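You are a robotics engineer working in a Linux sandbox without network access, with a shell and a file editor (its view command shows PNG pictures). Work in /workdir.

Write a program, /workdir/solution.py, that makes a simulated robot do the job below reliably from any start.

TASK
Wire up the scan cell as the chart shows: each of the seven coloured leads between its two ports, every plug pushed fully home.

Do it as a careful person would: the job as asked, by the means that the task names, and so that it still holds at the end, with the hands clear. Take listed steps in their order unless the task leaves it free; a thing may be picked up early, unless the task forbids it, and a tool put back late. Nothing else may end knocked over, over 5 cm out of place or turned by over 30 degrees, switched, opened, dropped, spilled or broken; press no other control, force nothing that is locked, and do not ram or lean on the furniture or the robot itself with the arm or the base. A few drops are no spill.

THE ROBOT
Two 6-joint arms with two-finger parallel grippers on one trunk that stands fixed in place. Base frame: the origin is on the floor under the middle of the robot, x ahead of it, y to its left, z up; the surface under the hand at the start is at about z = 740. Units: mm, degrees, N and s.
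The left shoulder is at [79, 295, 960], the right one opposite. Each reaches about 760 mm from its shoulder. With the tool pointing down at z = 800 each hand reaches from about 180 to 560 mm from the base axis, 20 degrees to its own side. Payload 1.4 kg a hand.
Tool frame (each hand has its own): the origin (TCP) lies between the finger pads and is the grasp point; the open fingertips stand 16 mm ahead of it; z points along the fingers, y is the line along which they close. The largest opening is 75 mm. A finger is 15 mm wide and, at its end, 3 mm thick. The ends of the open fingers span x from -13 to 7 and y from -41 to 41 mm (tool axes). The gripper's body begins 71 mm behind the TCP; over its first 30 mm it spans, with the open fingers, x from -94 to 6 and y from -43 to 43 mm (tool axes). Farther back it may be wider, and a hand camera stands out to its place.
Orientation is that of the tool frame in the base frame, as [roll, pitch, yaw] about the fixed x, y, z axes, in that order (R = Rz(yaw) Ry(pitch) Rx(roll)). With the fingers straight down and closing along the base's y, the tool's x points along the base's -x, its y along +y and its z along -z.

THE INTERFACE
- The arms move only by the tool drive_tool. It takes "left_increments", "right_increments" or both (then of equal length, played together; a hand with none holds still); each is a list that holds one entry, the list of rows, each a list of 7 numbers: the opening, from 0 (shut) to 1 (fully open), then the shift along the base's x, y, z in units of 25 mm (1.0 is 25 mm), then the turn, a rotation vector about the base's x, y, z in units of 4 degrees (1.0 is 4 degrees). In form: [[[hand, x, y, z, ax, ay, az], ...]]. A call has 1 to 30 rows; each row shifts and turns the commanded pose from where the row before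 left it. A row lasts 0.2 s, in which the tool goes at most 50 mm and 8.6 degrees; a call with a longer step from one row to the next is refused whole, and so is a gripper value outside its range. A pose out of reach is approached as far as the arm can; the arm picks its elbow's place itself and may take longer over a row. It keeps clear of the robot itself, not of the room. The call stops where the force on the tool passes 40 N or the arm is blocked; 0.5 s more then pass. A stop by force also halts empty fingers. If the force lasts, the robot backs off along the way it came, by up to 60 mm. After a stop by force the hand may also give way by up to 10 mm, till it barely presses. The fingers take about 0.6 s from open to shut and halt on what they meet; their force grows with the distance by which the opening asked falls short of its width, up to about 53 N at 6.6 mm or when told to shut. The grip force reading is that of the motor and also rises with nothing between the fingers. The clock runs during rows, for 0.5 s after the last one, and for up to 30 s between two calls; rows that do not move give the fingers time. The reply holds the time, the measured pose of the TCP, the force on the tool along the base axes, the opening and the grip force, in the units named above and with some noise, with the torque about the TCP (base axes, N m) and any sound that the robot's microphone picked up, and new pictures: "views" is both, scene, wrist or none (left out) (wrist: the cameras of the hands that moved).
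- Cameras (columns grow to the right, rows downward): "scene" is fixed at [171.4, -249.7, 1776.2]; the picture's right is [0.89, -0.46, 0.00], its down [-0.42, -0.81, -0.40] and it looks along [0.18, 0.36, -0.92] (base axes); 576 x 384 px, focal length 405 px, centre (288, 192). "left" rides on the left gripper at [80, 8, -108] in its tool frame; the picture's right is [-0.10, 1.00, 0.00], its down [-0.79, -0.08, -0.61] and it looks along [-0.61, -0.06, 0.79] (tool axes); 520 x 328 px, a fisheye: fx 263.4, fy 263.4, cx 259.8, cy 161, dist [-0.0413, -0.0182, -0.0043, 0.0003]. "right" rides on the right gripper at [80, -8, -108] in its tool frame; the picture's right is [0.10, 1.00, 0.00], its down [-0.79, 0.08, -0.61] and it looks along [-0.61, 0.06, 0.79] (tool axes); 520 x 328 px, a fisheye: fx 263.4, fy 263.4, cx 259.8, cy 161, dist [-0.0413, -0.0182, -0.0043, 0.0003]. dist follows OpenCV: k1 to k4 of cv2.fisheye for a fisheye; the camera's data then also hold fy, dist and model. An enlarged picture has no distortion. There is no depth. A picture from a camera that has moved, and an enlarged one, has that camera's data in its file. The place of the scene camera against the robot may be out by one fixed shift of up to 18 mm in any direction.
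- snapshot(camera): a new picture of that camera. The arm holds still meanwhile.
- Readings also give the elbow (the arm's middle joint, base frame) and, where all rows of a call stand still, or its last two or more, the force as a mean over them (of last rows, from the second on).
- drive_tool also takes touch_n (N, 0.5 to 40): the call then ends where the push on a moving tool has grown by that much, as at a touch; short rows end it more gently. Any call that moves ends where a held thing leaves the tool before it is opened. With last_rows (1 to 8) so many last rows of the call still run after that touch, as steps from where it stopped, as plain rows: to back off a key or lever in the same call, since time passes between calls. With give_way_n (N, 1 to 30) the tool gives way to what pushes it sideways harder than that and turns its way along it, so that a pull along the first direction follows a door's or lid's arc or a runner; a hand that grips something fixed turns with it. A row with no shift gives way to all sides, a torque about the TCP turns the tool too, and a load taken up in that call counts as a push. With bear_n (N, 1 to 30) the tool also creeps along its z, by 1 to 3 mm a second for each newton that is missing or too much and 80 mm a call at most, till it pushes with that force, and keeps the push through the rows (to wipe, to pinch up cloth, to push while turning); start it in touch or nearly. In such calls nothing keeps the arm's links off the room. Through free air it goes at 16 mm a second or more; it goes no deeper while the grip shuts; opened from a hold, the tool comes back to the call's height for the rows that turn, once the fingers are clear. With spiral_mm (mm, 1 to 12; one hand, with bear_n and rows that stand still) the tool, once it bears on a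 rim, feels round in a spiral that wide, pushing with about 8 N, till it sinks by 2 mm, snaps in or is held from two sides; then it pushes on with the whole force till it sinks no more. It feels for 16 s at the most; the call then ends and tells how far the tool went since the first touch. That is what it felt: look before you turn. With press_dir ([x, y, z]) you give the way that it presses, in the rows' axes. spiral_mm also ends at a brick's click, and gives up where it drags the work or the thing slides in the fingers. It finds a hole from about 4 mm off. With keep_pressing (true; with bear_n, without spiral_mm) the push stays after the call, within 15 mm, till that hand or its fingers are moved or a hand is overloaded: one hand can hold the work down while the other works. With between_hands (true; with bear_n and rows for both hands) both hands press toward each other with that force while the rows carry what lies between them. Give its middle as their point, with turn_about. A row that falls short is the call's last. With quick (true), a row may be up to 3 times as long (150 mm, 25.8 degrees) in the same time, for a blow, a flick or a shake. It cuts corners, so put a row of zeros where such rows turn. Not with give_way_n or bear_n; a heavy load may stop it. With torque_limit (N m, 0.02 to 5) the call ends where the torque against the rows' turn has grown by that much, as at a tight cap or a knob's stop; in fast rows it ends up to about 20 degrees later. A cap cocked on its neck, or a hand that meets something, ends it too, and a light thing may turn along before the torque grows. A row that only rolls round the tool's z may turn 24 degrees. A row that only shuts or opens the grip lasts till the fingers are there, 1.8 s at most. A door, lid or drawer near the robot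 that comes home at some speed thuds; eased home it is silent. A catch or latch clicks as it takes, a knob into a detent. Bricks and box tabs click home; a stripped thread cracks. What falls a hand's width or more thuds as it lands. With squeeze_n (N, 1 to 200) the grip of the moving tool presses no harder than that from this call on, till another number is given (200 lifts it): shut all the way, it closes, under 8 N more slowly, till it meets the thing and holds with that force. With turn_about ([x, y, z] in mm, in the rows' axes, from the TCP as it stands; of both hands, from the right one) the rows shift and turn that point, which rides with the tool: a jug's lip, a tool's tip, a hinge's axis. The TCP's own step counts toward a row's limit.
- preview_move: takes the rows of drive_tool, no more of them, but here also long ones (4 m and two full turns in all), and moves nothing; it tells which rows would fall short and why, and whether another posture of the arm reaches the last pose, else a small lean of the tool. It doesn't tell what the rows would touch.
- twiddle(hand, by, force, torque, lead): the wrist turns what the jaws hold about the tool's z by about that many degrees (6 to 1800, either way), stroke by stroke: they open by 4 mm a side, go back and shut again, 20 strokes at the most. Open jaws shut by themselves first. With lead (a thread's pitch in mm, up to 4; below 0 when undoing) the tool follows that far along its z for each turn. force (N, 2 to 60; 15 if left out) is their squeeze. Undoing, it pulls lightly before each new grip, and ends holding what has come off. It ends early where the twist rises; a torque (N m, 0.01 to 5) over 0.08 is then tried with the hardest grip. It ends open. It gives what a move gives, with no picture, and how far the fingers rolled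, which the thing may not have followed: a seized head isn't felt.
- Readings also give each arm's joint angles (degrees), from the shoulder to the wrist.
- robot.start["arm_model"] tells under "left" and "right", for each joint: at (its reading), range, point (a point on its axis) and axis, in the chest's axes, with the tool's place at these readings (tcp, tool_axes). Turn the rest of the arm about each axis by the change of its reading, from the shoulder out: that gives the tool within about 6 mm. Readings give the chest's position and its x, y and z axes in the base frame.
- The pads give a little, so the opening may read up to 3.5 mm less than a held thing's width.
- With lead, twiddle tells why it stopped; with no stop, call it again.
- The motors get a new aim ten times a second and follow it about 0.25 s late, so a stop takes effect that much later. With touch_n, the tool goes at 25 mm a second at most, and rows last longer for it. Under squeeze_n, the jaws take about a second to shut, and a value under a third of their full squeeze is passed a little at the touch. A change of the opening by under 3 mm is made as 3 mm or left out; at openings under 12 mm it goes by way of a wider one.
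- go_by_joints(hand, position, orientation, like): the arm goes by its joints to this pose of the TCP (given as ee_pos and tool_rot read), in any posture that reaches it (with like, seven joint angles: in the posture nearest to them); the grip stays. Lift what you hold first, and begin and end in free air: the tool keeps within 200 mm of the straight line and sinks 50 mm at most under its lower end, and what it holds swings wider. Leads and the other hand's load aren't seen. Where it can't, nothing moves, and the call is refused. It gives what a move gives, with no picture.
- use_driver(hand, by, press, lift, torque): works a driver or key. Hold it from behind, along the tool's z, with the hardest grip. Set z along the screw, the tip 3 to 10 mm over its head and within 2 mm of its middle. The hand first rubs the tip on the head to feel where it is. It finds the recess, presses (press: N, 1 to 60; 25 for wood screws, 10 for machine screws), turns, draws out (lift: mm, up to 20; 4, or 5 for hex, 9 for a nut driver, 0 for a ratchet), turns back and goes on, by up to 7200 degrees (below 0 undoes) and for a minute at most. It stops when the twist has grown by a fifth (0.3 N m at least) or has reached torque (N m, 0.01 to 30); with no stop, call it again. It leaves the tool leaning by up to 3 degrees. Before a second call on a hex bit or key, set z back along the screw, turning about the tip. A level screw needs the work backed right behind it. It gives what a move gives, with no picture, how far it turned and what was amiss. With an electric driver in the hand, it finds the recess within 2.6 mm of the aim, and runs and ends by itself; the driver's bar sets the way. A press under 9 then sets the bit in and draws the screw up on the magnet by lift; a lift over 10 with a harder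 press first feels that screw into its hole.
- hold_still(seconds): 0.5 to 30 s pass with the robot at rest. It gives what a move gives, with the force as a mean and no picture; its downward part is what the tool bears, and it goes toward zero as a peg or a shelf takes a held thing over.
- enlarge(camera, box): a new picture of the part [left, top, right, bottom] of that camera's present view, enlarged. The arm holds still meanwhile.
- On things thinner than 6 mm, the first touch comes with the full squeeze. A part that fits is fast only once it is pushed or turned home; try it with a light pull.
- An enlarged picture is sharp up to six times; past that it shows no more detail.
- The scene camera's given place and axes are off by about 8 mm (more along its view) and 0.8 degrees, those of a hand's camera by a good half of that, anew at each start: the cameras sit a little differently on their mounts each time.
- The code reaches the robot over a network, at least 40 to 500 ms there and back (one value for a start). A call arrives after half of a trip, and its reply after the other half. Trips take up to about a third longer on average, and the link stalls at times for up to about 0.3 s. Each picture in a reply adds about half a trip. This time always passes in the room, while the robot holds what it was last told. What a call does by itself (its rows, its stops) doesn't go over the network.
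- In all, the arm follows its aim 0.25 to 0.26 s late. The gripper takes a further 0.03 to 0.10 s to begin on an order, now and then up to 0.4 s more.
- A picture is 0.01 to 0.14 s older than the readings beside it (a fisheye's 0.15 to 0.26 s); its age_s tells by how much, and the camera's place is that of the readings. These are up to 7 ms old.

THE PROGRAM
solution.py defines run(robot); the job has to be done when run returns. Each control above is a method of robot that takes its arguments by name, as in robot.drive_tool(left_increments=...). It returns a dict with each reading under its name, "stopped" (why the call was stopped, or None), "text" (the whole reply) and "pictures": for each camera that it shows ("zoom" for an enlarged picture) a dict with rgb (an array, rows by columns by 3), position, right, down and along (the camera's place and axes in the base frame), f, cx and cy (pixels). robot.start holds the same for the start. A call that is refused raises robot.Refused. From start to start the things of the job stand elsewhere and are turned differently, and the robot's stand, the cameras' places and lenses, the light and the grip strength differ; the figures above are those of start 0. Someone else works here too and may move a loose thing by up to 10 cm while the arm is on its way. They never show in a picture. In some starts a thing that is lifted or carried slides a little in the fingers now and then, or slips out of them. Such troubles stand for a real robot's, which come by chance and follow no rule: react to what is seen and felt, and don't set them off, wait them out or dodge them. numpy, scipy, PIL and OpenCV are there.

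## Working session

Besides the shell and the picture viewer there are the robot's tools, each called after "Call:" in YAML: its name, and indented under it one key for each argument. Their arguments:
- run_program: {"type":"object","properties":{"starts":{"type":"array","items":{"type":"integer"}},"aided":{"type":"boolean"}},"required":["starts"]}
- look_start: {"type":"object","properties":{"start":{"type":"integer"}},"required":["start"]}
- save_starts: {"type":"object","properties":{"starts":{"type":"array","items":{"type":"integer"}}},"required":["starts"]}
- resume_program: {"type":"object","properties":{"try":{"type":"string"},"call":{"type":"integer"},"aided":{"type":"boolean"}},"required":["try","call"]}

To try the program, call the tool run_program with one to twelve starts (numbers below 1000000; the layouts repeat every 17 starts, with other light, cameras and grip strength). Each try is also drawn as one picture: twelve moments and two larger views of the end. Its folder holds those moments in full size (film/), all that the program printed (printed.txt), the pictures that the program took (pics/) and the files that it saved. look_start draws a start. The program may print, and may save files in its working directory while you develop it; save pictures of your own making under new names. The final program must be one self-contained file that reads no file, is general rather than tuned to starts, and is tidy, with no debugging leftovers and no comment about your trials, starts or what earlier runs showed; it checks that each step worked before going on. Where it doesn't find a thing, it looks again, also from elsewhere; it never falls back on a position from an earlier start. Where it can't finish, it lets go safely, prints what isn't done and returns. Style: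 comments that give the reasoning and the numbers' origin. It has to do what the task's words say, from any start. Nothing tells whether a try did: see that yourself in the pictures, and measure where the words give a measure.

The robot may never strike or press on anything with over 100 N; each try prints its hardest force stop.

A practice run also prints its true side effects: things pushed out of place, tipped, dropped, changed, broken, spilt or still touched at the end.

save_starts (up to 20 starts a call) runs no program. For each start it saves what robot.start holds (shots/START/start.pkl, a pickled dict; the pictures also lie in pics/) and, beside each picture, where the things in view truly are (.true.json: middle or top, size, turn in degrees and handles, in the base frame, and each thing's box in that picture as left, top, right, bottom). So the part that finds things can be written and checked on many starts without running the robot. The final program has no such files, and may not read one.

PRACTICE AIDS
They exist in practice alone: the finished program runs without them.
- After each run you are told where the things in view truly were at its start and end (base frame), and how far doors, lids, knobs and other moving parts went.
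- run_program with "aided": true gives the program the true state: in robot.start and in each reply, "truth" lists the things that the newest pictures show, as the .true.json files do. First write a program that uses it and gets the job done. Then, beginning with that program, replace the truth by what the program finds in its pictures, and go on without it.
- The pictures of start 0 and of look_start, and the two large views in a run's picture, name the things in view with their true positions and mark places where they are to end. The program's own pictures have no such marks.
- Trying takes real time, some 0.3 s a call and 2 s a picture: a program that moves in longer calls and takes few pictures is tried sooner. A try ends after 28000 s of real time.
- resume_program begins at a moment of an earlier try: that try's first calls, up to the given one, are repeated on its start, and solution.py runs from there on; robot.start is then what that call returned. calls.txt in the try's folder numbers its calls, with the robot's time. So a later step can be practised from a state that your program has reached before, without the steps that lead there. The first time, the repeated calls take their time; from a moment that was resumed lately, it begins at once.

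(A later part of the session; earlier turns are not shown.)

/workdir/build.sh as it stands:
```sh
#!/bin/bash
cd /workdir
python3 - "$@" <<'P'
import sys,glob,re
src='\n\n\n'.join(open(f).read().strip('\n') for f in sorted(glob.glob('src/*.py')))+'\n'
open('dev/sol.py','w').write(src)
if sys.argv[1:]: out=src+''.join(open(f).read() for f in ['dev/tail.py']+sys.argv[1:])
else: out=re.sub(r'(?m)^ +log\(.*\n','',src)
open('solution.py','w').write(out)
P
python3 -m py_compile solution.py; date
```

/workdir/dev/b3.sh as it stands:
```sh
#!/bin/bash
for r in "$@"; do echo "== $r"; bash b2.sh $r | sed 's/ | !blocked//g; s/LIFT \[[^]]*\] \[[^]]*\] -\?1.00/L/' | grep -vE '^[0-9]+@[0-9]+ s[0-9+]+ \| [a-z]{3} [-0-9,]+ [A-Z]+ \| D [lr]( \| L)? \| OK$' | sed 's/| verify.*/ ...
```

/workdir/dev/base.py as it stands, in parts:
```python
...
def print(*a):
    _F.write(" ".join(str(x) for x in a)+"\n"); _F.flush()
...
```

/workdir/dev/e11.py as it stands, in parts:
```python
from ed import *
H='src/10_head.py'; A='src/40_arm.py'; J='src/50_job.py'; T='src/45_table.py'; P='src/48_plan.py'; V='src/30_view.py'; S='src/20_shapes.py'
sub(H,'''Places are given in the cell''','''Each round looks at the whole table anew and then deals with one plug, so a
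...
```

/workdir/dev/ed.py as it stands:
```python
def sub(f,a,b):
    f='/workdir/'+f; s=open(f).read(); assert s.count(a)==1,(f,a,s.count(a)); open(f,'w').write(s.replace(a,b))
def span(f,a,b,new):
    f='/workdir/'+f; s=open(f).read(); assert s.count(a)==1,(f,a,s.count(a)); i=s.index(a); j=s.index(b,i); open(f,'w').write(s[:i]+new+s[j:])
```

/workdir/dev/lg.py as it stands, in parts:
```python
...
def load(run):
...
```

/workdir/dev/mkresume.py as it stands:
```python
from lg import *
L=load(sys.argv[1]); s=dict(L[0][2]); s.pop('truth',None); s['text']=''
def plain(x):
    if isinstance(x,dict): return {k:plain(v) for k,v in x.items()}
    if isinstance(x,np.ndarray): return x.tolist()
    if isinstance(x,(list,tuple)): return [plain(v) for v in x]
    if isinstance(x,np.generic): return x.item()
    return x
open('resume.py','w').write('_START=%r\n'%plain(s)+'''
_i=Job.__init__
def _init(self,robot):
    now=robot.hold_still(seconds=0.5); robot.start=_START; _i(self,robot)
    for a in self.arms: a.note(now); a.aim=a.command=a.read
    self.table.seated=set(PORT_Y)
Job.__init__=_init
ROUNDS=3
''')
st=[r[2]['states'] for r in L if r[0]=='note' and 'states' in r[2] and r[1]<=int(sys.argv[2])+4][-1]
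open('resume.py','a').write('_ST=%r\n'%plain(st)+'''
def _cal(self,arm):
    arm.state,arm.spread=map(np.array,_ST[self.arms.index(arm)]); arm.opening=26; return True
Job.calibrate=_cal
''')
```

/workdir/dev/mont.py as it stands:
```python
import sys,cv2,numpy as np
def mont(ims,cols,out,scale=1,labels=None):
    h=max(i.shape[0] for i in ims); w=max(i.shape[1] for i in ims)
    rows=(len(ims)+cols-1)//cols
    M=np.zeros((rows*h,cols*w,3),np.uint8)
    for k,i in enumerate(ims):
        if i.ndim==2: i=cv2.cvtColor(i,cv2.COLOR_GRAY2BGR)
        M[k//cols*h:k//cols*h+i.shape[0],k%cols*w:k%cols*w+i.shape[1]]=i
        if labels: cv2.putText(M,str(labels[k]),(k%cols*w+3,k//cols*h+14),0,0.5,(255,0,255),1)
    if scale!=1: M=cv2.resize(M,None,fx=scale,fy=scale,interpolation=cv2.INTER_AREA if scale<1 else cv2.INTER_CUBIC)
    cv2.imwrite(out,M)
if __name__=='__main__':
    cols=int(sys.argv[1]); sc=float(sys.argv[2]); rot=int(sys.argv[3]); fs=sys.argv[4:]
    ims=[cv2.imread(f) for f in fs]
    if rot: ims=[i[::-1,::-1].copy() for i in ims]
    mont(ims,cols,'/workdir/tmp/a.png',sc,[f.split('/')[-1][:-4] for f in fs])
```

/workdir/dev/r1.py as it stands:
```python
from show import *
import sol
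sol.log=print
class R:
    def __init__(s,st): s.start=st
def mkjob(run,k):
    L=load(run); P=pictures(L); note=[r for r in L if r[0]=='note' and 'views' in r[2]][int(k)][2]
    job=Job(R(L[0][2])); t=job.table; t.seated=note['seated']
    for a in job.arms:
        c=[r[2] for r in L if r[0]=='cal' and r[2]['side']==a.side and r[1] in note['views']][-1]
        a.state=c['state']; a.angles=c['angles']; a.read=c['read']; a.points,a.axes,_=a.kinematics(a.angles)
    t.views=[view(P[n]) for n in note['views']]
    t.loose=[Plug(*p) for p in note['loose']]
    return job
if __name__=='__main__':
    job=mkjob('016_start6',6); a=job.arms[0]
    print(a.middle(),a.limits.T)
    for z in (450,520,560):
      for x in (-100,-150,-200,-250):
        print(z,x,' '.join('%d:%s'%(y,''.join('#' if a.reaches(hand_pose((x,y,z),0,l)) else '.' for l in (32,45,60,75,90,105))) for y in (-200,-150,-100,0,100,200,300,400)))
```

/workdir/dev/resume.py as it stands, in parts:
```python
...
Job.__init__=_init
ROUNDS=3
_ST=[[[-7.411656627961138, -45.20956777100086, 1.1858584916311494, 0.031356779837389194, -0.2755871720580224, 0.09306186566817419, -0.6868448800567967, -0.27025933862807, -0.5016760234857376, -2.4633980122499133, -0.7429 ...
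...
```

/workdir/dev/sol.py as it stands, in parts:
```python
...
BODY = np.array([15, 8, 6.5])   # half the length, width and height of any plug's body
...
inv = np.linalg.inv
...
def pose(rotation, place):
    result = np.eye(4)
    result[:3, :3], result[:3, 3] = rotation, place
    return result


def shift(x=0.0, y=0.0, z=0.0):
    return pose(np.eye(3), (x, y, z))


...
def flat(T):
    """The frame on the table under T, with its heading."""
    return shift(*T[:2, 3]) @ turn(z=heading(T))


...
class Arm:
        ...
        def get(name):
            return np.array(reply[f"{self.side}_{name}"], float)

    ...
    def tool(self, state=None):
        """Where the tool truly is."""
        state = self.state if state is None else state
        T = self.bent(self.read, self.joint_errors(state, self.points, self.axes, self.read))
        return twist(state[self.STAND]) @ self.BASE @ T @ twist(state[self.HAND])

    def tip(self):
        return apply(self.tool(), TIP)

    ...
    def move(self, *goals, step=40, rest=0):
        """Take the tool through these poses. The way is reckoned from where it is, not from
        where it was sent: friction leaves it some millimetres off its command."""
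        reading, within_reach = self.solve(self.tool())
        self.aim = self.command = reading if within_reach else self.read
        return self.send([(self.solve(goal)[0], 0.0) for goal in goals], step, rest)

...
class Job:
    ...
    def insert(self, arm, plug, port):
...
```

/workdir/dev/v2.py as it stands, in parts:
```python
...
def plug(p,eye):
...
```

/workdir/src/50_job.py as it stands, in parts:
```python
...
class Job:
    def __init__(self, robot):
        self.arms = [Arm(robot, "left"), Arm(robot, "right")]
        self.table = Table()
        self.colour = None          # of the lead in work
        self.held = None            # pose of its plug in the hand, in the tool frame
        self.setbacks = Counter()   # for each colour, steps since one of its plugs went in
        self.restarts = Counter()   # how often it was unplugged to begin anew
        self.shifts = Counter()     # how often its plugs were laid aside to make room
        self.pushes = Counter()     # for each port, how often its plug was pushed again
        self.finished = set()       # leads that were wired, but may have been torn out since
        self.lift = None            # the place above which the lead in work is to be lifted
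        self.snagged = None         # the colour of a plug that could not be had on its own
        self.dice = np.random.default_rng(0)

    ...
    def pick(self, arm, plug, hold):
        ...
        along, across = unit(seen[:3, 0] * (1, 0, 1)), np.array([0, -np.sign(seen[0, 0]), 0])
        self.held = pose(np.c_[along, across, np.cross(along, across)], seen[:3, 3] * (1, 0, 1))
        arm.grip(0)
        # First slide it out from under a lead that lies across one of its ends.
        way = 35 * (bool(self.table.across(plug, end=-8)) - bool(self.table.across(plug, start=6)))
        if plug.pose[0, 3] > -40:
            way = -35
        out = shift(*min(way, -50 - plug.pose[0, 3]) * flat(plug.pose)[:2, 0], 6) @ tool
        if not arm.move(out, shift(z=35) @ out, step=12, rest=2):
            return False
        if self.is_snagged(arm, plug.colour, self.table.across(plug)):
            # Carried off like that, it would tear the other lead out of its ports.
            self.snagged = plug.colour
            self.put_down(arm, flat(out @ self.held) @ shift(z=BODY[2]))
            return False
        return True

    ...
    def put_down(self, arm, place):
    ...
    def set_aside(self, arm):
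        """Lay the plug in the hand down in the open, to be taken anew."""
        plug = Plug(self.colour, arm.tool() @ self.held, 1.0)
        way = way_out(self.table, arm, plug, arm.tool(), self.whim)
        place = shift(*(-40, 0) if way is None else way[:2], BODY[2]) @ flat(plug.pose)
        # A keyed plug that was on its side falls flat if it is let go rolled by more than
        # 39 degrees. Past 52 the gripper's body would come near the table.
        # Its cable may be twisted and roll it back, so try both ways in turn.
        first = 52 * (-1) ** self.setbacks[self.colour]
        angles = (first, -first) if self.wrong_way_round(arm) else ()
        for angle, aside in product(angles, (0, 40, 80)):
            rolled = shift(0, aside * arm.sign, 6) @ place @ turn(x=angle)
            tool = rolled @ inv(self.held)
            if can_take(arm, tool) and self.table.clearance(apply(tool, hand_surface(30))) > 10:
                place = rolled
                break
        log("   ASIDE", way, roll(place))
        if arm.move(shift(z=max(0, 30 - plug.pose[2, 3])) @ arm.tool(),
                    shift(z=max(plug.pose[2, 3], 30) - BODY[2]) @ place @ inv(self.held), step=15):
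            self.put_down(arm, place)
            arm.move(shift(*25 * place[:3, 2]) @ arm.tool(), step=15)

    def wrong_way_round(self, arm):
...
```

View /workdir/tmp/a.png

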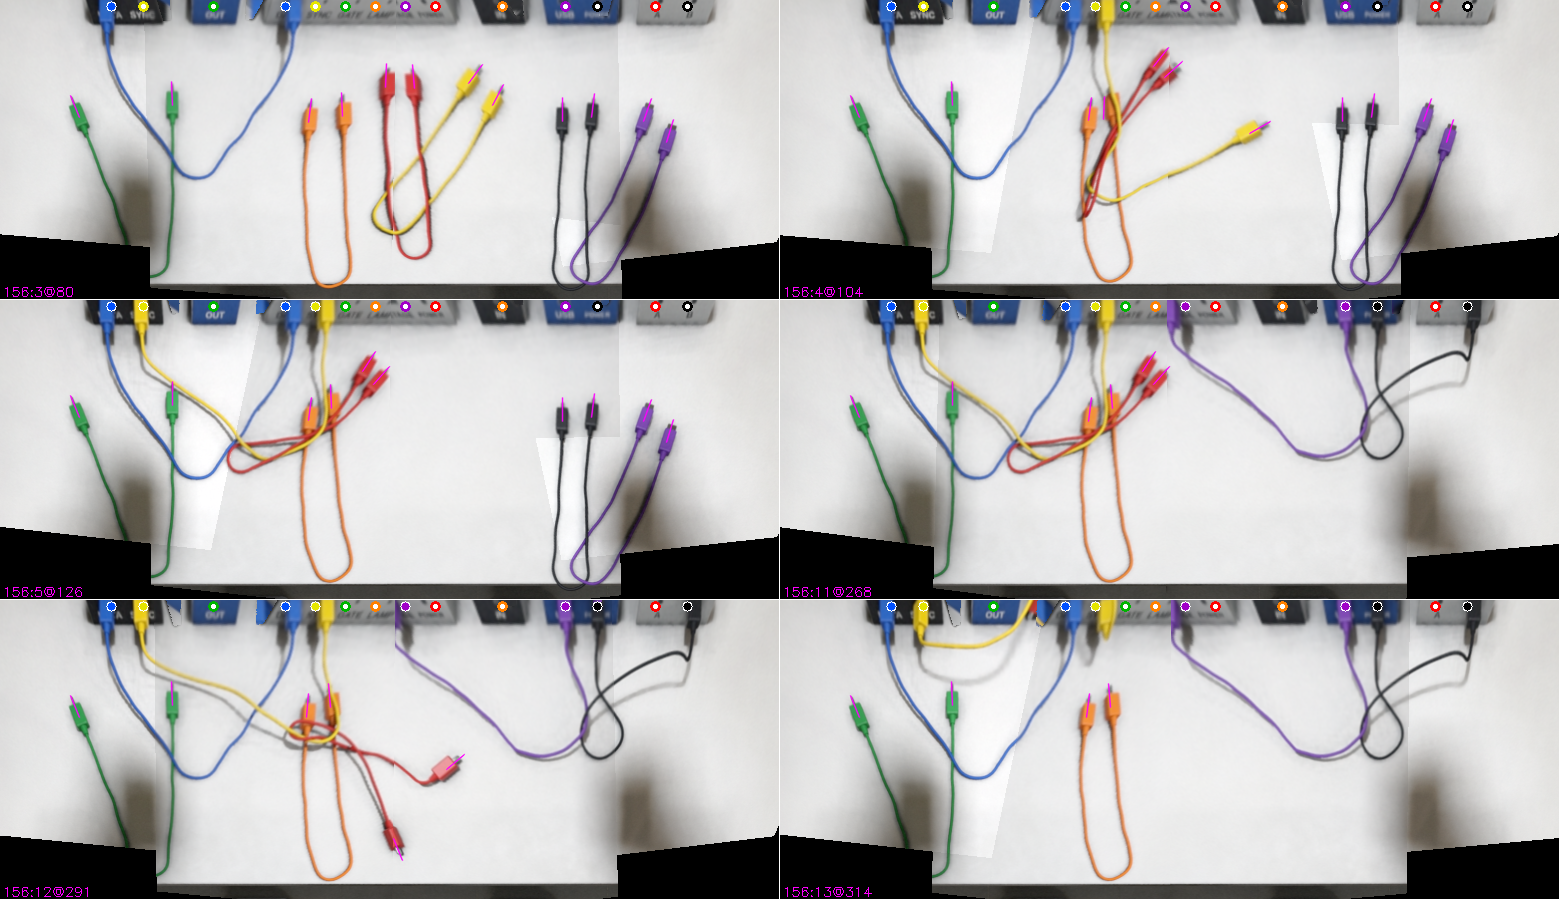

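```bash
cd /workdir/dev; for d in ../runs/*; do n=${d##*start}; if [ $((n%17)) = 3 ] && [ -f $d/out.txt ]; then r=$(basename $d); case $r in 00*|010*|011*|012*|013*|026*|027*|028*) continue;; esac; echo "== $r $(grep -c 'Not done' $d/printed.txt)"; bash b2.sh $r | grep -E "\| (yel|red) " | sed 's/ | !blocked//g; s/LIFT \[[^]]*\] \[[^]]*\] -\?1.00/L/; s/ | hold [^|]*| / | /' | cut -c1-170 | head -9; fi; done
```

```text
== 015_start3 8
2@59 s2+12 | yel -82,-144,-36 SCS | D l | !out of reach | pick False 15.00 | ASIDE [-60 60 0]
3@79 s2+12 | yel -174,-66,-30 SCS | D l | heldfits 0.22 0.62 [7 0 2 -0 15 -2] | held 0.62 [7 0 2 -0 15 -2] | MISSED | heldfits 0.63 0.88 [-7 -0 -7 1 16 1] | held 0.88 [-7
15@374 s5+9 | yel -187,78,58 SCS | D l | heldfits 0.40 0.69 [6 0 -1 -0 15 -2] | held 0.69 [6 0 -1 -0 15 -2] | ASIDE [45 90 0]
16@395 s5+9 | red -79,-31,-72 SCP | RELAY left 30 0 [-130 0 0] | TOW l 13.91 [-97 27 0] [-45 30 0]
17@410 s5+9 | red -66,-20,-79 SCP | RELAY left 30 0 [-70 -20 0]
18@428 s5+9 | red -67,-25,-33 SCP | RELAY left 30 0 [-70 -20 0]
== 016_start3 3
4@92 s2+12 | yel -82,-145,-36 SCS | D l | OK
5@114 s3+11 | yel -148,-146,-61 LSS | D l | OK
11@274 s8+6 | red -88,-17,-43 SCP | RELAY left 32 0 [-130 -30 0] | hold 26 -24 8.00 0.00 0 14
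12@295 s8+6 | red -56,-11,-36 SCP | RELAY left 32 0 [-90 0 0]
13@311 s8+6 | red -136,-30,-46 SCP | D r | OK
14@332 s9+5 | red -24,-75,-30 PSA | TOW l 2.07 [-61 -47 2] [-60 45 0]
15@345 s9+5 | red -41,-77,-44 PSA | TOW l 1.95 [-69 -46 4] [-60 45 0]
16@358 s9+5 | red -58,-76,-58 PSA | RELAY left 32 0 [-90 -30 0] | TOW l 4.58 [-73 -48 3] [-45 60 0]
17@372 s9+5 | red -37,-31,-26 PSA | D r | pick True 11.90 | !force on 40 N | ASIDE [0 -90 0] 0.00 | !! stopped in row 2 (right hand): the held thing left the tool; the co
== 017_start3 11
0@16 s0+14 | yel -82,-145,-36 LSS | D l | LIFT [-234 -61 4] [-160 179 6] 1 | !force on 40 N | OK
1@50 s1+13 | yel -217,251,-107 SCS | RELAY left 10 0 [-190 180 0] | hold 26 32 6.90 1.30 0 26
2@68 s1+13 | yel -180,175,-47 SCS | D l | OK
3@89 s2+12 | red -254,241,-163 PSA | RELAY left 32 180 [-190 -10 -120] | TOW l 0.21 [-219 251 0] [60 0 0]
4@103 s2+12 | red -290,162,-170 SCP | RELAY left -10 180 [-190 -10 -100] | LIFT [-121 197 4] [-130 -95 6] 1
5@132 s2+12 | red -147,-2,42 PSA | D r | LIFT [-212 16 12] [-130 -194 6] -1 | OK
== 018_start3 5
4@101 s2+12 | yel -82,-145,-36 SCS | D l | OK
5@124 s3+11 | yel -146,-147,-61 LSS | D l | OK
10@226 s6+8 | red -74,-8,-39 SCP | RELAY left 32 0 [-190 -120 0] | hold 26 28 8.01 0.00 0 14
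11@249 s6+8 | red -208,-116,-41 PSA | D r | L | !thud thud thud | OK
12@277 s7+7 | red -171,-229,-12 SCP | D r | OK
16@374 s10+4 | red -190,-202,-67 PSA | D r | pick False 27.60
17@388 s10+4 | red -188,-212,-82 PSA | RELAY left 32 0 [-170 -200 0] | hold 28 -8 6.75 1.82 0 28
18@410 s10+4 | red -184,-215,-75 PSA | D r | !pop | held 1.13 [5 -0 4 -0 -20 0] 1.00 | MISSED | MISSED | OK
33@686 s8+6 | red -98,-113,129 SCP | RELAY right 10 0 [-130 -110 0] | pick True 11.90
== 019_start3 0
7@148 s2+12 | yel -82,-145,-36 LSS | D l | L | OK
8@177 s3+11 | yel -69,248,-54 SCS | D l | OK
17@405 s12+2 | red -162,309,124 SCP | RELAY left 10 0 [-190 60 0] | hold 26 28 8.00 0.00 0 14
18@430 s12+2 | red -171,65,25 PSA | RELAY left 32 0 [-190 30 0]
19@449 s12+2 | red -176,35,-2 PSA | RELAY left 32 0 [-170 10 0]
20@468 s12+2 | red -119,329,95 PSA | RELAY left 32 0 [-110 -140 0]
21@490 s12+2 | red -115,-140,-5 PSA | D r | pick True 11.90 | L | OK
22@518 s13+1 | red -170,-231,23 SCP | D r | OK
== 020_start20 0
3@83 s2+12 | yel -82,-145,-36 SCS | D l | OK
4@106 s3+11 | yel -147,-146,-60 LSS | D l | OK
12@346 s8+6 | red -99,-17,-48 PSA | RELAY left 32 0 [-130 -30 0] | hold 26 -24 8.00 0.00 0 14
13@369 s8+6 | red -126,-34,-37 PSA | D r | pick True 17.80 | L | OK
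14@397 s9+5 | red -152,-205,-35 SCP | D r | OK
== 021_start37 0
4@96 s2+12 | yel -82,-144,-36 SCS | D l | OK
5@121 s3+11 | yel -148,-146,-61 LSS | D l | MISSED | OK
10@263 s6+8 | red -75,-8,-40 SCP | RELAY left 32 0 [-190 -110 0] | hold 26 28 8.00 0.00 0 14
13@332 s8+6 | red -220,-97,-49 PSA | D r | L | !thud thud thud | OK
14@361 s9+5 | red -132,-322,-4 SCP | D r | held 1.21 [-1 0 0 0 -5 1] 1.00 | OK
23@643 s13+1 | yel -19,288,-0 LSS | D l | !pop | pick True 18.30 | OK
== 022_start37 0
== 023_start37 0
== 025_start71 0
3@80 s2+12 | yel -82,-145,-36 SCS | D l | OK
4@104 s3+11 | yel -149,-145,-61 LSS | D l | OK
11@260 s8+6 | red -87,-20,-44 PSA | RELAY left 32 0 [-130 -40 0] | hold 26 -24 8.00 0.00 0 14
12@283 s8+6 | red -124,-42,-40 PSA | D r | pick False 32.20
13@296 s8+6 | red -124,-42,-40 PSA | D r | pick False 31.90
14@309 s8+6 | red -123,-41,-40 PSA | D r | L | !force on 40 N | OK
15@338 s9+5 | red -99,-193,-46 SCP | D r | OK
== 025_start88 2
3@80 s2+12 | yel -82,-144,-36 SCS | D l | OK
4@103 s3+11 | yel -144,-148,-61 LSS | D l | OK
11@270 s8+6 | red -77,-10,-45 SCP | RELAY left 32 0 [-190 -110 0] | !thud
12@292 s8+6 | red -181,-109,-51 SCP | D r | pick True 17.90 | L | !thud thud left the
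```

```bash
cd /workdir/dev; awk '$1>=291 && $1<=316' ../runs/028_start156/out.txt | grep -vE " (row|plug) " | cut -c1-260
```

```text
291 SURVEY 8 gre(-111,251,0;10) gre(-127,374,22;10) ora(-127,71,-5;8) ora(-114,39,5;7) red(-287,-44,-156;9) red(-196,-115,-51;10)
291 order red ora gre
291 CHOSE red [-196.1 -114.8    0.0    0.0    0.0  -50.8] ('SCAN CONTROLLER', 'POWER')
291 DIRECT right 32 0 True
294    inspect 0.84 [-0.0 -0.1  8.5 17.3  0.2 -0.0]
294    hold 32 0 0.47 0.00 0 32
295    leg [ 1.0 -0.4  0.2  0.2 -0.4 -0.7] [0.0 1.3 1.8]
296    leg [ 1.4 -0.9 -1.1  0.2 -0.2  0.0] [-2.7 -1.0  1.0]
297    gentle 15.70
299    pick True 15.00
299    LIFT [-192.2   38.5    2.7] [-130.0 -230.0] 1.00
301    top [  7.9   8.4 -15.6] 15.00
303    top [  5.8   4.5 -12.5] 15.00
305    top [  4.9   8.0 -11.4] 15.00
306    ASIDE [ 15.0 -90.0   0.0] 0.00
308    ! heard: thud
314 SURVEY 8 gre(-111,251,0;10) gre(-127,374,22;10) ora(-113,39,5;9) ora(-127,72,-8;10)
```

```bash
cd /workdir/dev; cat lg.py | head -20; cat > /tmp/q.py <<'P'
import sys; sys.path.insert(0,'/workdir/dev')
from lg import *
L=load(sys.argv[1]); a,b=int(sys.argv[2]),int(sys.argv[3]); side=sys.argv[4]
n=0
for r in L:
    if r[0]=='note': continue
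    if a<=n<=b and 'text' in r[2] and side+'_ee_pos' in r[2]:
        rows=r[1].get(side+'_increments')
        print(n,r[0],len(rows[0]) if rows else '', np.round(np.sum(rows[0],0)[1:4]*25) if rows else '', r[2][side+'_ee_pos'],r[2][side+'_contact_force'],r[2][side+'_gripper_width'],str(r[2]['stopped'])[:150])
    n+=1
P
python3 /tmp/q.py 028_start156 299 311 right; python3 /tmp/q.py 028_start139 334 350 right
```

```text
import pickle,sys,numpy as np
sys.path.insert(0,'/workdir/dev')
np.set_printoptions(precision=2,suppress=True,linewidth=200)
def load(run):
    import glob
    p=glob.glob('/workdir/runs/%s*/log.pkl'%run) if '_' not in run else ['/workdir/runs/%s/log.pkl'%run]
    f=open(p[0],'rb'); out=[]
    while True:
        try: out.append(pickle.load(f))
        except (EOFError,pickle.UnpicklingError): break
    import os,cv2
    files=sorted(glob.glob(os.path.dirname(p[0])+'/pics/*zoom.png'),key=lambda f:int(os.path.basename(f).split('_')[0])); k=0
    class Lazy(dict):
        def __missing__(s,key):
            if key!='rgb': raise KeyError(key)
            return cv2.imread(s['file'])[...,::-1].copy()
    for r in out:
        if r[0]=='enlarge':
            if k<len(files): r[2]['pictures']['zoom']=Lazy(r[2]['pictures']['zoom'],file=files[k])
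            k+=1
301 drive_tool   [277.4, -260.1, 1058.2] [-0.4, 0.4, -0.3] 25.9 None
302 drive_tool 12 [ 156.   68. -232.] [431.4, -192.2, 824.3] [1.1, -0.3, 2.8] 25.9 None
307 drive_tool 6 [ 32. -34. -48.] [463.0, -226.7, 778.5] [-0.4, 0.0, 1.6] 13.6 None
308 drive_tool 4 [  1.   0. -21.] [465.1, -226.5, 758.1] [0.4, -1.6, 1.6] 13.6 None
309 drive_tool 2 [0. 0. 0.] [463.7, -226.1, 756.7] [-2.0, -0.6, 2.0] 45.8 None
310 drive_tool 1 [-0. -0.  1.] [463.6, -228.3, 756.5] [3.4, 1.9, -0.7] 45.8 None
311 drive_tool 2 [0. 0. 0.] [464.1, -228.5, 756.7] [-1.3, 0.6, 0.0] 25.5 None
334 drive_tool 2 [0. 0. 0.] [427.9, -229.5, 758.1] [0.1, -1.3, -0.4] 25.9 None
335 drive_tool 5 [-12.  26.   2.] [417.4, -203.5, 761.1] [-1.0, -1.4, 0.3] 25.9 None
336 drive_tool 1 [-1.  0. -2.] [416.1, -203.1, 760.7] [-0.4, -0.4, 1.6] 25.9 None
337 drive_tool 1 [-0. -0. -2.] [413.5, -204.1, 757.9] [-0.2, -1.4, 1.8] 25.9 None
338 drive_tool 2 [0. 0. 0.] [413.9, -204.9, 757.5] [1.0, 0.6, 0.7] 15.5 None
339 drive_tool 2 [0. 0. 0.] [414.0, -205.4, 757.3] [2.2, 1.3, 3.7] 14.8 None
340 drive_tool 6 [-0.  1. 41.] [414.4, -204.3, 797.1] [0.1, 0.0, -2.4] 14.8 None
341 drive_tool 24 [-44.  84. 302.] [368.5, -117.6, 1091.9] [0.8, 0.9, -3.0] 14.8 None
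342 drive_tool 29 [-18.  -2. 204.] [352.1, -118.6, 1298.0] [0.4, -0.7, -4.5] 14.8 None
343 drive_tool 30 [  95. -180.  -81.] [447.0, -301.3, 1216.1] [2.8, 0.1, 1.3] 14.8 None
344 drive_tool 22 [ -56. -135. -262.] [392.6, -432.0, 960.7] [-1.3, 1.3, -2.1] 14.8 None
345 drive_tool 23 [  45.   40. -140.] [437.4, -394.3, 821.0] [-3.7, 1.9, -0.1] 14.8 None
349 drive_tool 12 [ 79.   2. -40.] [516.5, -392.7, 782.5] [-3.7, 0.4, 0.8] 14.8 None
```

```bash
cd /workdir/dev; cat > q10.py <<'P'
# q10.py RUN a b side : calls a..b
from lg import *
L=load(sys.argv[1]); a,b=int(sys.argv[2]),int(sys.argv[3]); side=sys.argv[4]
n=0
for r in L:
    if r[0] not in('drive_tool','enlarge','hold_still'): continue
    n+=1
    if a<=n<=b and side+'_ee_pos' in r[2]:
        rows=r[1].get(side+'_increments')
        print(n,len(rows[0]) if rows else '', np.round(np.sum(rows[0],0)[1:4]*25) if rows else '', r[2][side+'_ee_pos'],r[2][side+'_tool_rot'],r[2][side+'_contact_force'],r[2][side+'_gripper_width'],str(r[2]['stopped'])[:150])
P
python3 - <<'P'
import sys; sys.path.insert(0,'/workdir/dev')
from lg import *
from collections import Counter
print(Counter(r[0] for r in load('028_start156')))
P
python3 q10.py 028_start156 299 311 right; python3 q10.py 028_start139 338 350 right; sed -n 1,60p tail.py
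```

```text
Counter({'note': 347, 'drive_tool': 326, 'enlarge': 163, 'look': 163, 'cal': 148, 'plug': 32, 'start': 1})
299 6 [-0.  0. 41.] [355.2, -63.5, 798.8] [-177.8, 31.9, 132.2] [-0.3, 1.1, -1.8] 15.0 None
300 25 [ -2. 125. 300.] [352.3, 64.9, 1086.5] [-165.0, 77.8, -163.1] [2.1, 2.1, -5.3] 15.0 None
301 29 [-18.  -4. 210.] [343.2, 74.3, 1276.4] [-80.3, 80.5, -79.5] [7.9, 8.4, -15.6] 15.0 None
302 12 [  10.  -13. -178.] [347.1, 43.5, 1136.7] [144.3, 81.7, 140.0] [0.1, 1.4, 1.0] 15.0 None
303 30 [-13.  17. 159.] [335.8, 75.3, 1269.9] [-96.5, 82.6, -93.3] [5.8, 4.5, -12.5] 15.0 None
304 12 [  18.  -14. -171.] [352.0, 46.4, 1123.6] [168.5, 82.8, 164.7] [-0.1, -1.2, -0.7] 15.0 None
305 29 [-18.  14. 172.] [337.8, 76.3, 1272.0] [-93.0, 83.9, -89.7] [4.9, 8.0, -11.4] 15.0 None
306 30 [  21. -420.   24.] [331.6, -78.0, 1210.7] [-157.9, 73.5, -138.1] [4.4, 8.5, -10.5] 15.0 stopped in row 16 (right hand): the force on the tool passed its limit at 43 N (the readings are from after the stop); the commanded pose is now the m
307 8 [ 20. -90.  -8.] [360.7, -110.0, 1205.6] [166.3, 46.1, -164.1] [8.0, 10.2, -6.6] 15.0 stopped in row 8 (right hand): the force on the tool passed its limit at 42 N (the readings are from after the stop); the commanded pose is now the me
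308 2 [0. 0. 0.] [366.7, -120.6, 1209.9] [171.0, 48.0, -163.1] [-0.4, 0.0, -1.6] 25.9 None
309   [366.7, -120.8, 1210.1] [171.1, 48.1, -163.1] [1.0, 1.0, -0.3] 25.9 None
310 10 [ -92. -139. -154.] [277.1, -262.6, 1058.5] [-179.3, 13.9, -178.3] [0.7, 1.0, 1.2] 25.9 None
338 29 [-19.  -1. 204.] [331.5, 70.3, 1271.2] [-87.2, 81.2, -85.9] [7.7, 11.5, -10.7] 14.8 None
339 12 [  14.  -11. -172.] [342.4, 45.3, 1131.5] [154.9, 82.3, 151.5] [0.4, 1.7, 0.9] 14.8 None
340 30 [-16.  15. 164.] [328.6, 75.9, 1272.4] [-93.6, 83.8, -90.6] [6.2, 7.0, -12.0] 14.8 None
341 12 [  17.  -16. -174.] [342.7, 45.3, 1123.7] [169.1, 82.4, 165.8] [0.4, 1.0, 0.0] 14.8 None
342 29 [-17.  15. 172.] [329.6, 69.8, 1272.3] [-91.7, 83.5, -89.4] [5.0, 3.1, -11.8] 14.8 None
343 30 [  24. -415.   24.] [321.6, -79.5, 1216.4] [-156.6, 74.3, -137.3] [5.0, 7.4, -14.3] 14.8 stopped in row 16 (right hand): the force on the tool passed its limit at 44 N (the readings are from after the stop); the commanded pose is now the m
344 6 [ 18.  28. -23.] [353.9, -53.1, 1221.5] [-179.8, 48.8, -158.9] [0.0, 2.6, -8.3] 14.8 None
345 30 [   6.   19. -449.] [350.3, -53.0, 769.0] [-174.8, 28.8, -152.8] [-1.8, -2.2, 0.9] 14.8 None
346 5 [ 9. 19. -7.] [362.2, -31.7, 761.6] [-178.2, 33.3, -153.7] [0.0, 0.4, 1.6] 14.8 None
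347 2 [0. 0. 0.] [362.6, -31.8, 761.8] [-178.4, 33.3, -153.8] [-0.5, -1.3, -0.4] 25.9 None
348 2 [ 0.  0. 25.] [365.1, -28.3, 785.6] [-178.8, 34.2, -153.9] [0.6, -0.5, -2.1] 25.9 None
349 19 [ -90. -232.  271.] [274.8, -262.7, 1056.3] [-179.3, 13.3, -178.6] [-1.4, -0.3, -0.2] 25.9 None
350   [274.6, -262.8, 1056.3] [-179.3, 13.3, -178.6] [-1.0, -0.7, -0.4] 25.9 None

# ======== dev tail
import pickle as _pk, time as _time, traceback as _tb
cv2.setNumThreads(1)
_F=open('out.txt','w'); _N=[0]
def log(*a):
    with np.printoptions(precision=1,suppress=True,linewidth=200,floatmode='fixed'):
        _F.write('%d '%_N[0]+' '.join('%.2f'%x if isinstance(x,(float,np.floating)) else str(x) for x in a)+'\n'); _F.flush()
_LF=open('log.pkl','wb')
def _small(r):
    r=dict(r); r['pictures']={k:{kk:vv for kk,vv in v.items() if kk!='rgb'} for k,v in (r.get('pictures') or {}).items()}; return r
class _Rec:
    def __init__(s,r): s._r=r; s.start=r.start; s.Refused=r.Refused; _pk.dump(('start',{},_small(r.start)),_LF)
    def __getattr__(s,n):
        def f(**kw):
            r=getattr(s._r,n)(**kw); _N[0]+=1; _pk.dump((n,kw,_small(r)),_LF); _LF.flush()
            ex=[l for l in r['text'].split('\n') if not l.startswith(('left_','right_','left j','right j','chest','time_s','taken','stops so far')) and 'times; it' not in l]
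            if ex: log('   !',' | '.join(ex)[:230])
            return r
        return f
_refine=refine; _FITS=[]
def refine(*a):
    f=_refine(*a); _FITS.append(f); return f
_learn=Arm.learn
def _l(self,view,image,shape,*a):
    t0=self.tool(); m0=self.mount(); _FITS.clear(); ok=_learn(self,view,image,shape,*a); f=max(_FITS,key=lambda f:f.match)
    if shape is row_shape: log('     row',self.side,ok,f.match,f.seen,'tip moved',self.tip()-apply(t0,TIP),untwist(self.tool()@inv(t0))[3:])
    else: log('   fingers',self.side,ok,f.match,f.seen,self.state[self.MOUNT])
    _pk.dump(('cal',view.n,dict(side=self.side,camera=view.camera,mount=self.mount(),width=self.width,ok=ok,row=shape is row_shape,angles=self.angles,read=self.read,tool=self.tool(),state=self.state,fit=tuple(f))),_LF)
    return ok
Arm.learn=_l
_look=Arm.look
def _lk(self,box):
    v=_look(self,box); v.n=_N[0]
    _pk.dump(('look',_N[0],dict(side=self.side,camera=v.camera,mount=self.mount(),width=self.width)),_LF); return v
Arm.look=_lk
_fp=fit_held
def fit_held(view,colour,expected,roll):
    p=_fp(view,colour,expected,roll)
    _pk.dump(('plug',view.n,dict(colour=colour,guesses=[expected],T=p.pose@roll,match=p.score,camera=view.camera,aloft=True)),_LF)
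    return p
def _wrap(cls,name,after):
    old=getattr(cls,name)
    def new(self,*a,**k):
        r=old(self,*a,**k); after(self,r,*a,**k); return r
    setattr(cls,name,new)
def _sv(j,r,arms,*a):
    log('SURVEY',len(j.seated),' '.join('%s(%.0f,%.0f,%.0f;%.0f)'%(p.colour[:3],*p.pose[:2,3],heading(p.pose),10*p.score) for p in j.loose))
    _pk.dump(('note',_N[0],dict(seated=set(j.seated),loose=[tuple(p) for p in j.loose],views=[v.n for v in j.views],states=[(a.state,a.spread) for a in arms])),_LF)
_wrap(Table,'survey',_sv)
_wrap(Job,'inspect',lambda j,r,arm,plug,*a: r and _pk.dump(('plug',j.table.views[-1].n,dict(colour=r.colour,guesses=[plug.pose],T=r.pose,match=r.score,camera=j.table.views[-1].camera)),_LF))
_wrap(Job,'pick',lambda j,r,arm,*a: log('   pick',r,arm.width))
_JOB=[]
_wrap(Job,'__init__',lambda j,r,*a: _JOB.append(j))
_wrap(Arm,'send',lambda a,r,*x: _pk.dump(('note',_N[0],dict(side=a.side,tool=a.tool(),held=_JOB[0].held)),_LF))
_run=run
def run(robot):
    try: _run(_Rec(robot))
    except Exception: log(_tb.format_exc()); print('CRASH')
    log('cpu',_time.process_time())
```

```bash
cd /workdir/dev; cat > /tmp/e.py <<'P'
import sys; sys.path.insert(0,'/workdir/dev')
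from ed import *
f='src/50_job.py'
sub(f,'''        self.setbacks = Counter() ''','''        self.origin = None          # the place on the table from which that was taken up
        self.setbacks = Counter() ''')
sub(f,'''        if not arm.move(out, shift(z=35) @ out, step=12, rest=2):
''','''        self.origin = flat(out @ self.held) @ shift(z=BODY[2])
        if not arm.move(out, shift(z=35) @ out, step=12, rest=2):
''')
sub(f,'''            self.put_down(arm, flat(out @ self.held) @ shift(z=BODY[2]))
''','''            self.put_down(arm, self.origin)
''')
sub(f,'''        """Lay the plug in the hand down in the open, to be taken anew."""
''','''        """Lay the plug in the hand down in the open, to be taken anew. If its cable holds it
        back, return to where it lay: let go under strain, it would be flung out of reach."""
        if arm.tip()[2] > 100:
            arm.move(shift(z=40) @ self.origin @ inv(self.held), step=15)
''')
sub(f,'''        if arm.move(shift(z=max(0, 30 - plug.pose[2, 3])) @ arm.tool(),
                    shift(z=max(plug.pose[2, 3], 30) - BODY[2]) @ place @ inv(self.held), step=15):
            self.put_down(arm, place)
            arm.move(shift(*25 * place[:3, 2]) @ arm.tool(), step=15)
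''','''        up = shift(z=max(plug.pose[2, 3], 30) - BODY[2])
        if not arm.move(shift(z=max(0, 30 - plug.pose[2, 3])) @ arm.tool(),
                        up @ place @ inv(self.held), step=15):
            place = self.origin
            arm.move(up @ place @ inv(self.held), step=15)
        self.put_down(arm, place)
        arm.move(shift(*25 * place[:3, 2]) @ arm.tool(), step=15)
''')
P
python3 /tmp/e.py; python3 mkresume.py 028_start156 287; sed -i 's/^ROUNDS=3/ROUNDS=6/' resume.py; cd ..; bash build.sh dev/resume.py; sed -n 283,292p runs/028_start156/calls.txt | cut -c1-120
```

```text
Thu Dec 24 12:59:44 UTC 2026
283 553.8 s drive_tool
284 555.0 s drive_tool
285 556.3 s drive_tool
286 561.5 s drive_tool
287 563.5 s drive_tool
288 563.6 s enlarge
289 563.9 s enlarge
290 564.2 s enlarge
291 564.5 s enlarge
292 569.6 s drive_tool
```

Call:
resume_program:
  try: "028_start156"
  call: 287

```text
start 156: the program ran to its end; ended at 905 s after 150 calls; force stops 1, the hardest at 43 N; side effects: none; picture: runs/029_start156/film.png
truly, at the start (base frame, mm): blue lead middle [374.0, 143.0, 743.0]; blue plug middle [471.0, 233.0, 746.0], turned -56.0 degrees; blue plug middle [494.0, 198.0, 746.0], turned -57.0 degrees; yellow lead middle [356.0, -42.0, 743.0]; yellow plug middle [478.0, -101.0, 746.0], turned -126.0 degrees; yellow plug middle [449.0, -132.0, 746.0], turned -119.0 degrees; green lead middle [317.0, 315.0, 743.0]; green plug middle [448.0, 338.0, 746.0], turned -89.0 degrees; green plug middle [449.0, 296.0, 746.0], turned -89.0 degrees; orange lead middle [301.0, 84.0, 744.0]; orange plug middle [428.0, 111.0, 747.0], turned -88.0 degrees; orange plug middle [434.0, 69.0, 746.0], turned -88.0 degrees; purple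 lead middle [294.0, -296.0, 743.0]; purple plug middle [424.0, -333.0, 746.0], turned -110.0 degrees; purple plug middle [397.0, -363.0, 746.0], turned -108.0 degrees; red lead middle [342.0, -17.0, 745.0]
truly, at the end (base frame, mm): blue lead middle [429.0, 261.0, 754.0]; blue plug middle [545.0, 376.0, 772.0], turned -90.0 degrees; blue plug middle [545.0, 145.0, 772.0], turned -90.0 degrees; yellow lead middle [507.0, -109.0, 773.0]; yellow plug middle [544.0, 103.0, 772.0], turned -84.0 degrees; yellow plug middle [499.0, -335.0, 753.0], turned 139.0 degrees; green lead middle [314.0, 336.0, 743.0]; green plug middle [433.0, 419.0, 746.0], turned -68.0 degrees; green plug middle [449.0, 296.0, 746.0], turned -89.0 degrees; orange lead middle [311.0, 85.0, 743.0]; orange plug middle [436.0, 139.0, 746.0], turned -78.0 degrees; orange plug middle [444.0, 40.0, 746.0], turned -102.0 degrees; purple lead middle [442.0, -161.0, 756.0]; purple plug middle [542.0, -15.0, 772.0], turned -90.0 degrees; purple plug middle [541.0, -231.0, 771.0], turned -86.0 degrees; red lead middle [512.0, -223.0, 778.0]
Not done: no yellow plug in LINE SENSOR SYNC
Not done: no green plug in LIGHT GATE OUT
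Not done: no green plug in SCAN CONTROLLER GATE
Not done: no orange plug in SCAN CONTROLLER LAMP
Not done: no orange plug in SIGNAL LAMP IN
```

```bash
cd /workdir/dev; bash b2.sh 029_start156 | cut -c1-400
```

```text
0@5 s8+6 | red -196,-115,-50 SCP | D r | LIFT [-192 37 2] [-130 -230] 1.00 | top [7 10 -11] 14.70 | top [4 5 -10] 14.70 | top [4 6 -7] 14.70 | !force on 43 N | ASIDE [60 0 0] 0.00
1@32 s8+6 | red -126,-150,-89 SCP | D r | hold 32 -16 3.24 1.17 0 32 | LIFT [-141 6 3] [-130 -230] 1.00 | top [1 2 -1] 14.70 | !pop thud | !blocked | OK
2@63 s8+6 | RESTART | yel -15,60,0 SCS | D l | hold 32 0 4.87 1.91 0 32 | !pop | LIFT [-107 -51 2] [-130 190] -1.00 | top [0 -1 -0] 14.70 | OK
3@90 s8+6 | red -57,52,63 PSA | TOW l 9.66 [-94 43 37] [-30 -60 0]
4@102 s8+6 | red -58,52,65 PSA | RELAY left -10 180 [-90 -20 40] | hold 26 28 16.09 2.34 0 14 | pick True 11.90
5@128 s8+6 | red -87,-15,44 PSA | D r | hold 32 8 4.38 0.61 0 32 | pick True 11.90 | !blocked | OK | cpu 38.82
```

```bash
cd /workdir/dev; python3 top.py 2 0.7 029_start156:1-5
```

```text
(no output)
```

View /workdir/tmp/a.png

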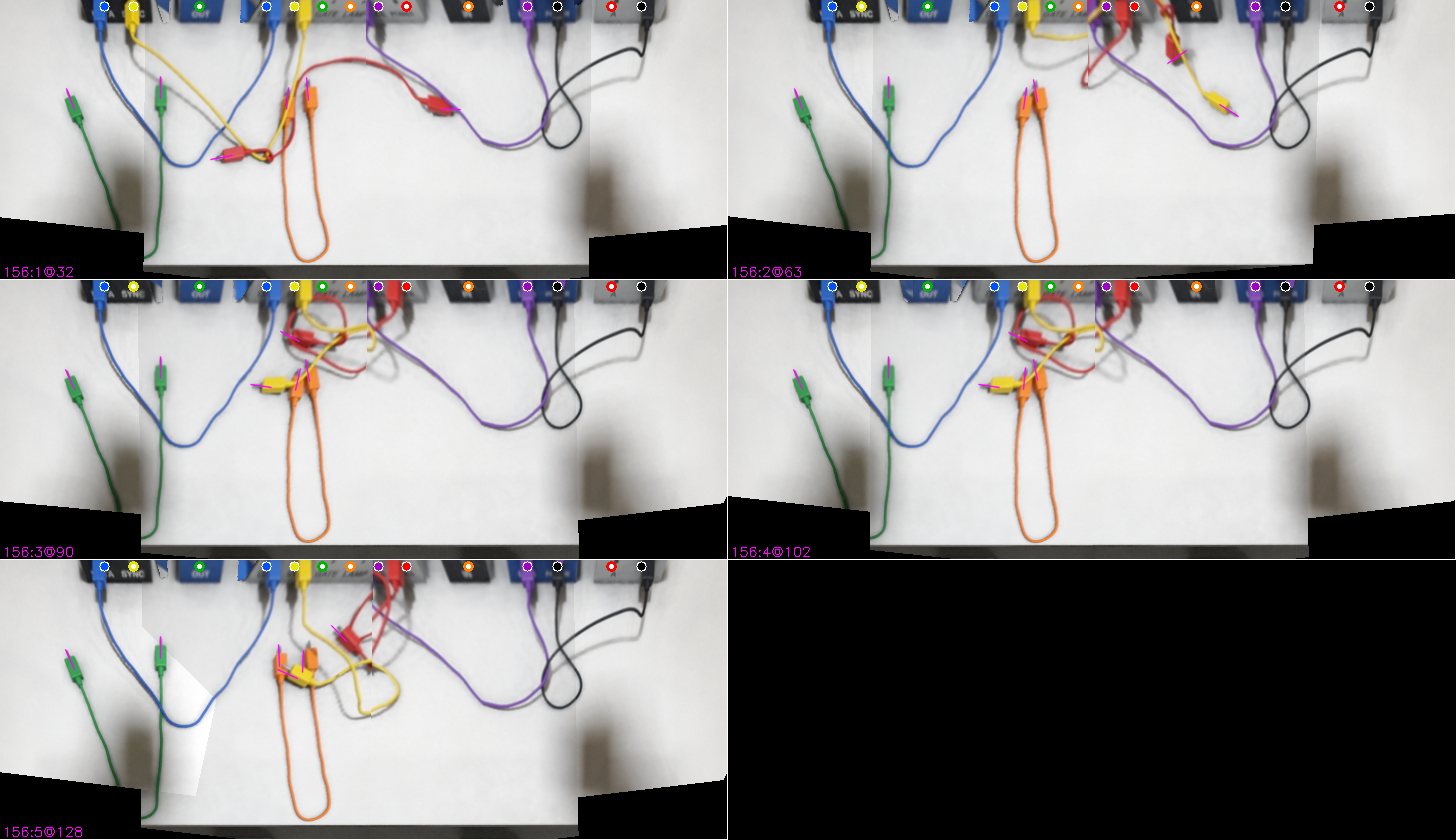

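```bash
cd /workdir/dev; cat r3.py; cat show.py | head -40
```

```text
from r1 import *
import time
out=[]
sol.log=lambda *a: out.append(' '.join(str(np.round(x).astype(int)) if isinstance(x,np.ndarray) else str(x).strip() for x in a))
for arg in sys.argv[1:]:
  run,ks=arg.split(':')
  for k in ks.split(','):
    job=mkjob(run,k); job.take=lambda *a:False; job.tow=lambda *a:out.append('tow'); out.clear(); t=time.time()
    order=choose_order(job.table,lambda c:0); job.step(order)
    print(run[9:],k,''.join(c[:3]+' ' for c in order),'|',' | '.join(out),'| lift',None if job.lift is None else job.lift.round(),'%.1fs'%(time.time()-t))
# show.py run cols scale n1 n2 ... : pictures by call number (as in out.txt), upright; prefix o = with overlays
from lg import *
from sol import *
from mont import mont
def pictures(L):
    n=0; P={}
    for r in L:
        if r[0] in('start','look','cal','plug','note'):
            if r[0]!='start' and r[1] in P: P[r[1]].setdefault(r[0],[]).append(r[2])
            continue
        n+=1
        if r[2].get('pictures'): P[n]=dict(pic=list(r[2]['pictures'].values())[0])
    return P
def view(p):
    l=p['look'][0]; c=(p.get('cal') or [l])[-1]
    return View(p['pic'],c['camera'],c['mount'],c['width'])
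def overlay(p,up=1):
    v=view(p); im=cv2.resize(np.uint8(255*(p['pic']['rgb'][...,::-1]/255)**0.7),None,fx=up,fy=up,interpolation=cv2.INTER_CUBIC)
    def dots(px,c):
        for u,w in np.round((px+0.5)*up-0.5).astype(int): im[w,u]=c
    if 'cal' in p and not p['cal'][0]['row']:
        v.free[3:-3,3:-3]=1; dots(v.draw(open_fingers_shape,inv(p['cal'][-1]['mount']))[1],(0,255,0))
    elif 'cal' in p: dots(v.draw(row_shape,inv(v.camera))[1],(0,255,0))
    for g in p.get('plug',[]): dots(v.draw(plug_shape,inv(g['camera'])@g['T'])[1],(255,255,0) if g['match']>.6 else (255,0,255))
    return im
if __name__=='__main__':
    P=pictures(load(sys.argv[1])); ims=[]; names=[]
    for a in sys.argv[4:]:
        o=a[0]=='o'; a=a.lstrip('o')
        ns=[n for n in P if int(a.split('-')[0])<=n<=int(a.split('-')[-1])]
        for n in ns:
            p=P[n]; names.append(n)
            ims.append((overlay(p) if o else np.uint8(255*(p['pic']['rgb'][...,::-1]/255)**0.7))[::-1,::-1].copy())
    mont(ims,int(sys.argv[2]),'/workdir/tmp/a.png',float(sys.argv[3]),names)
```

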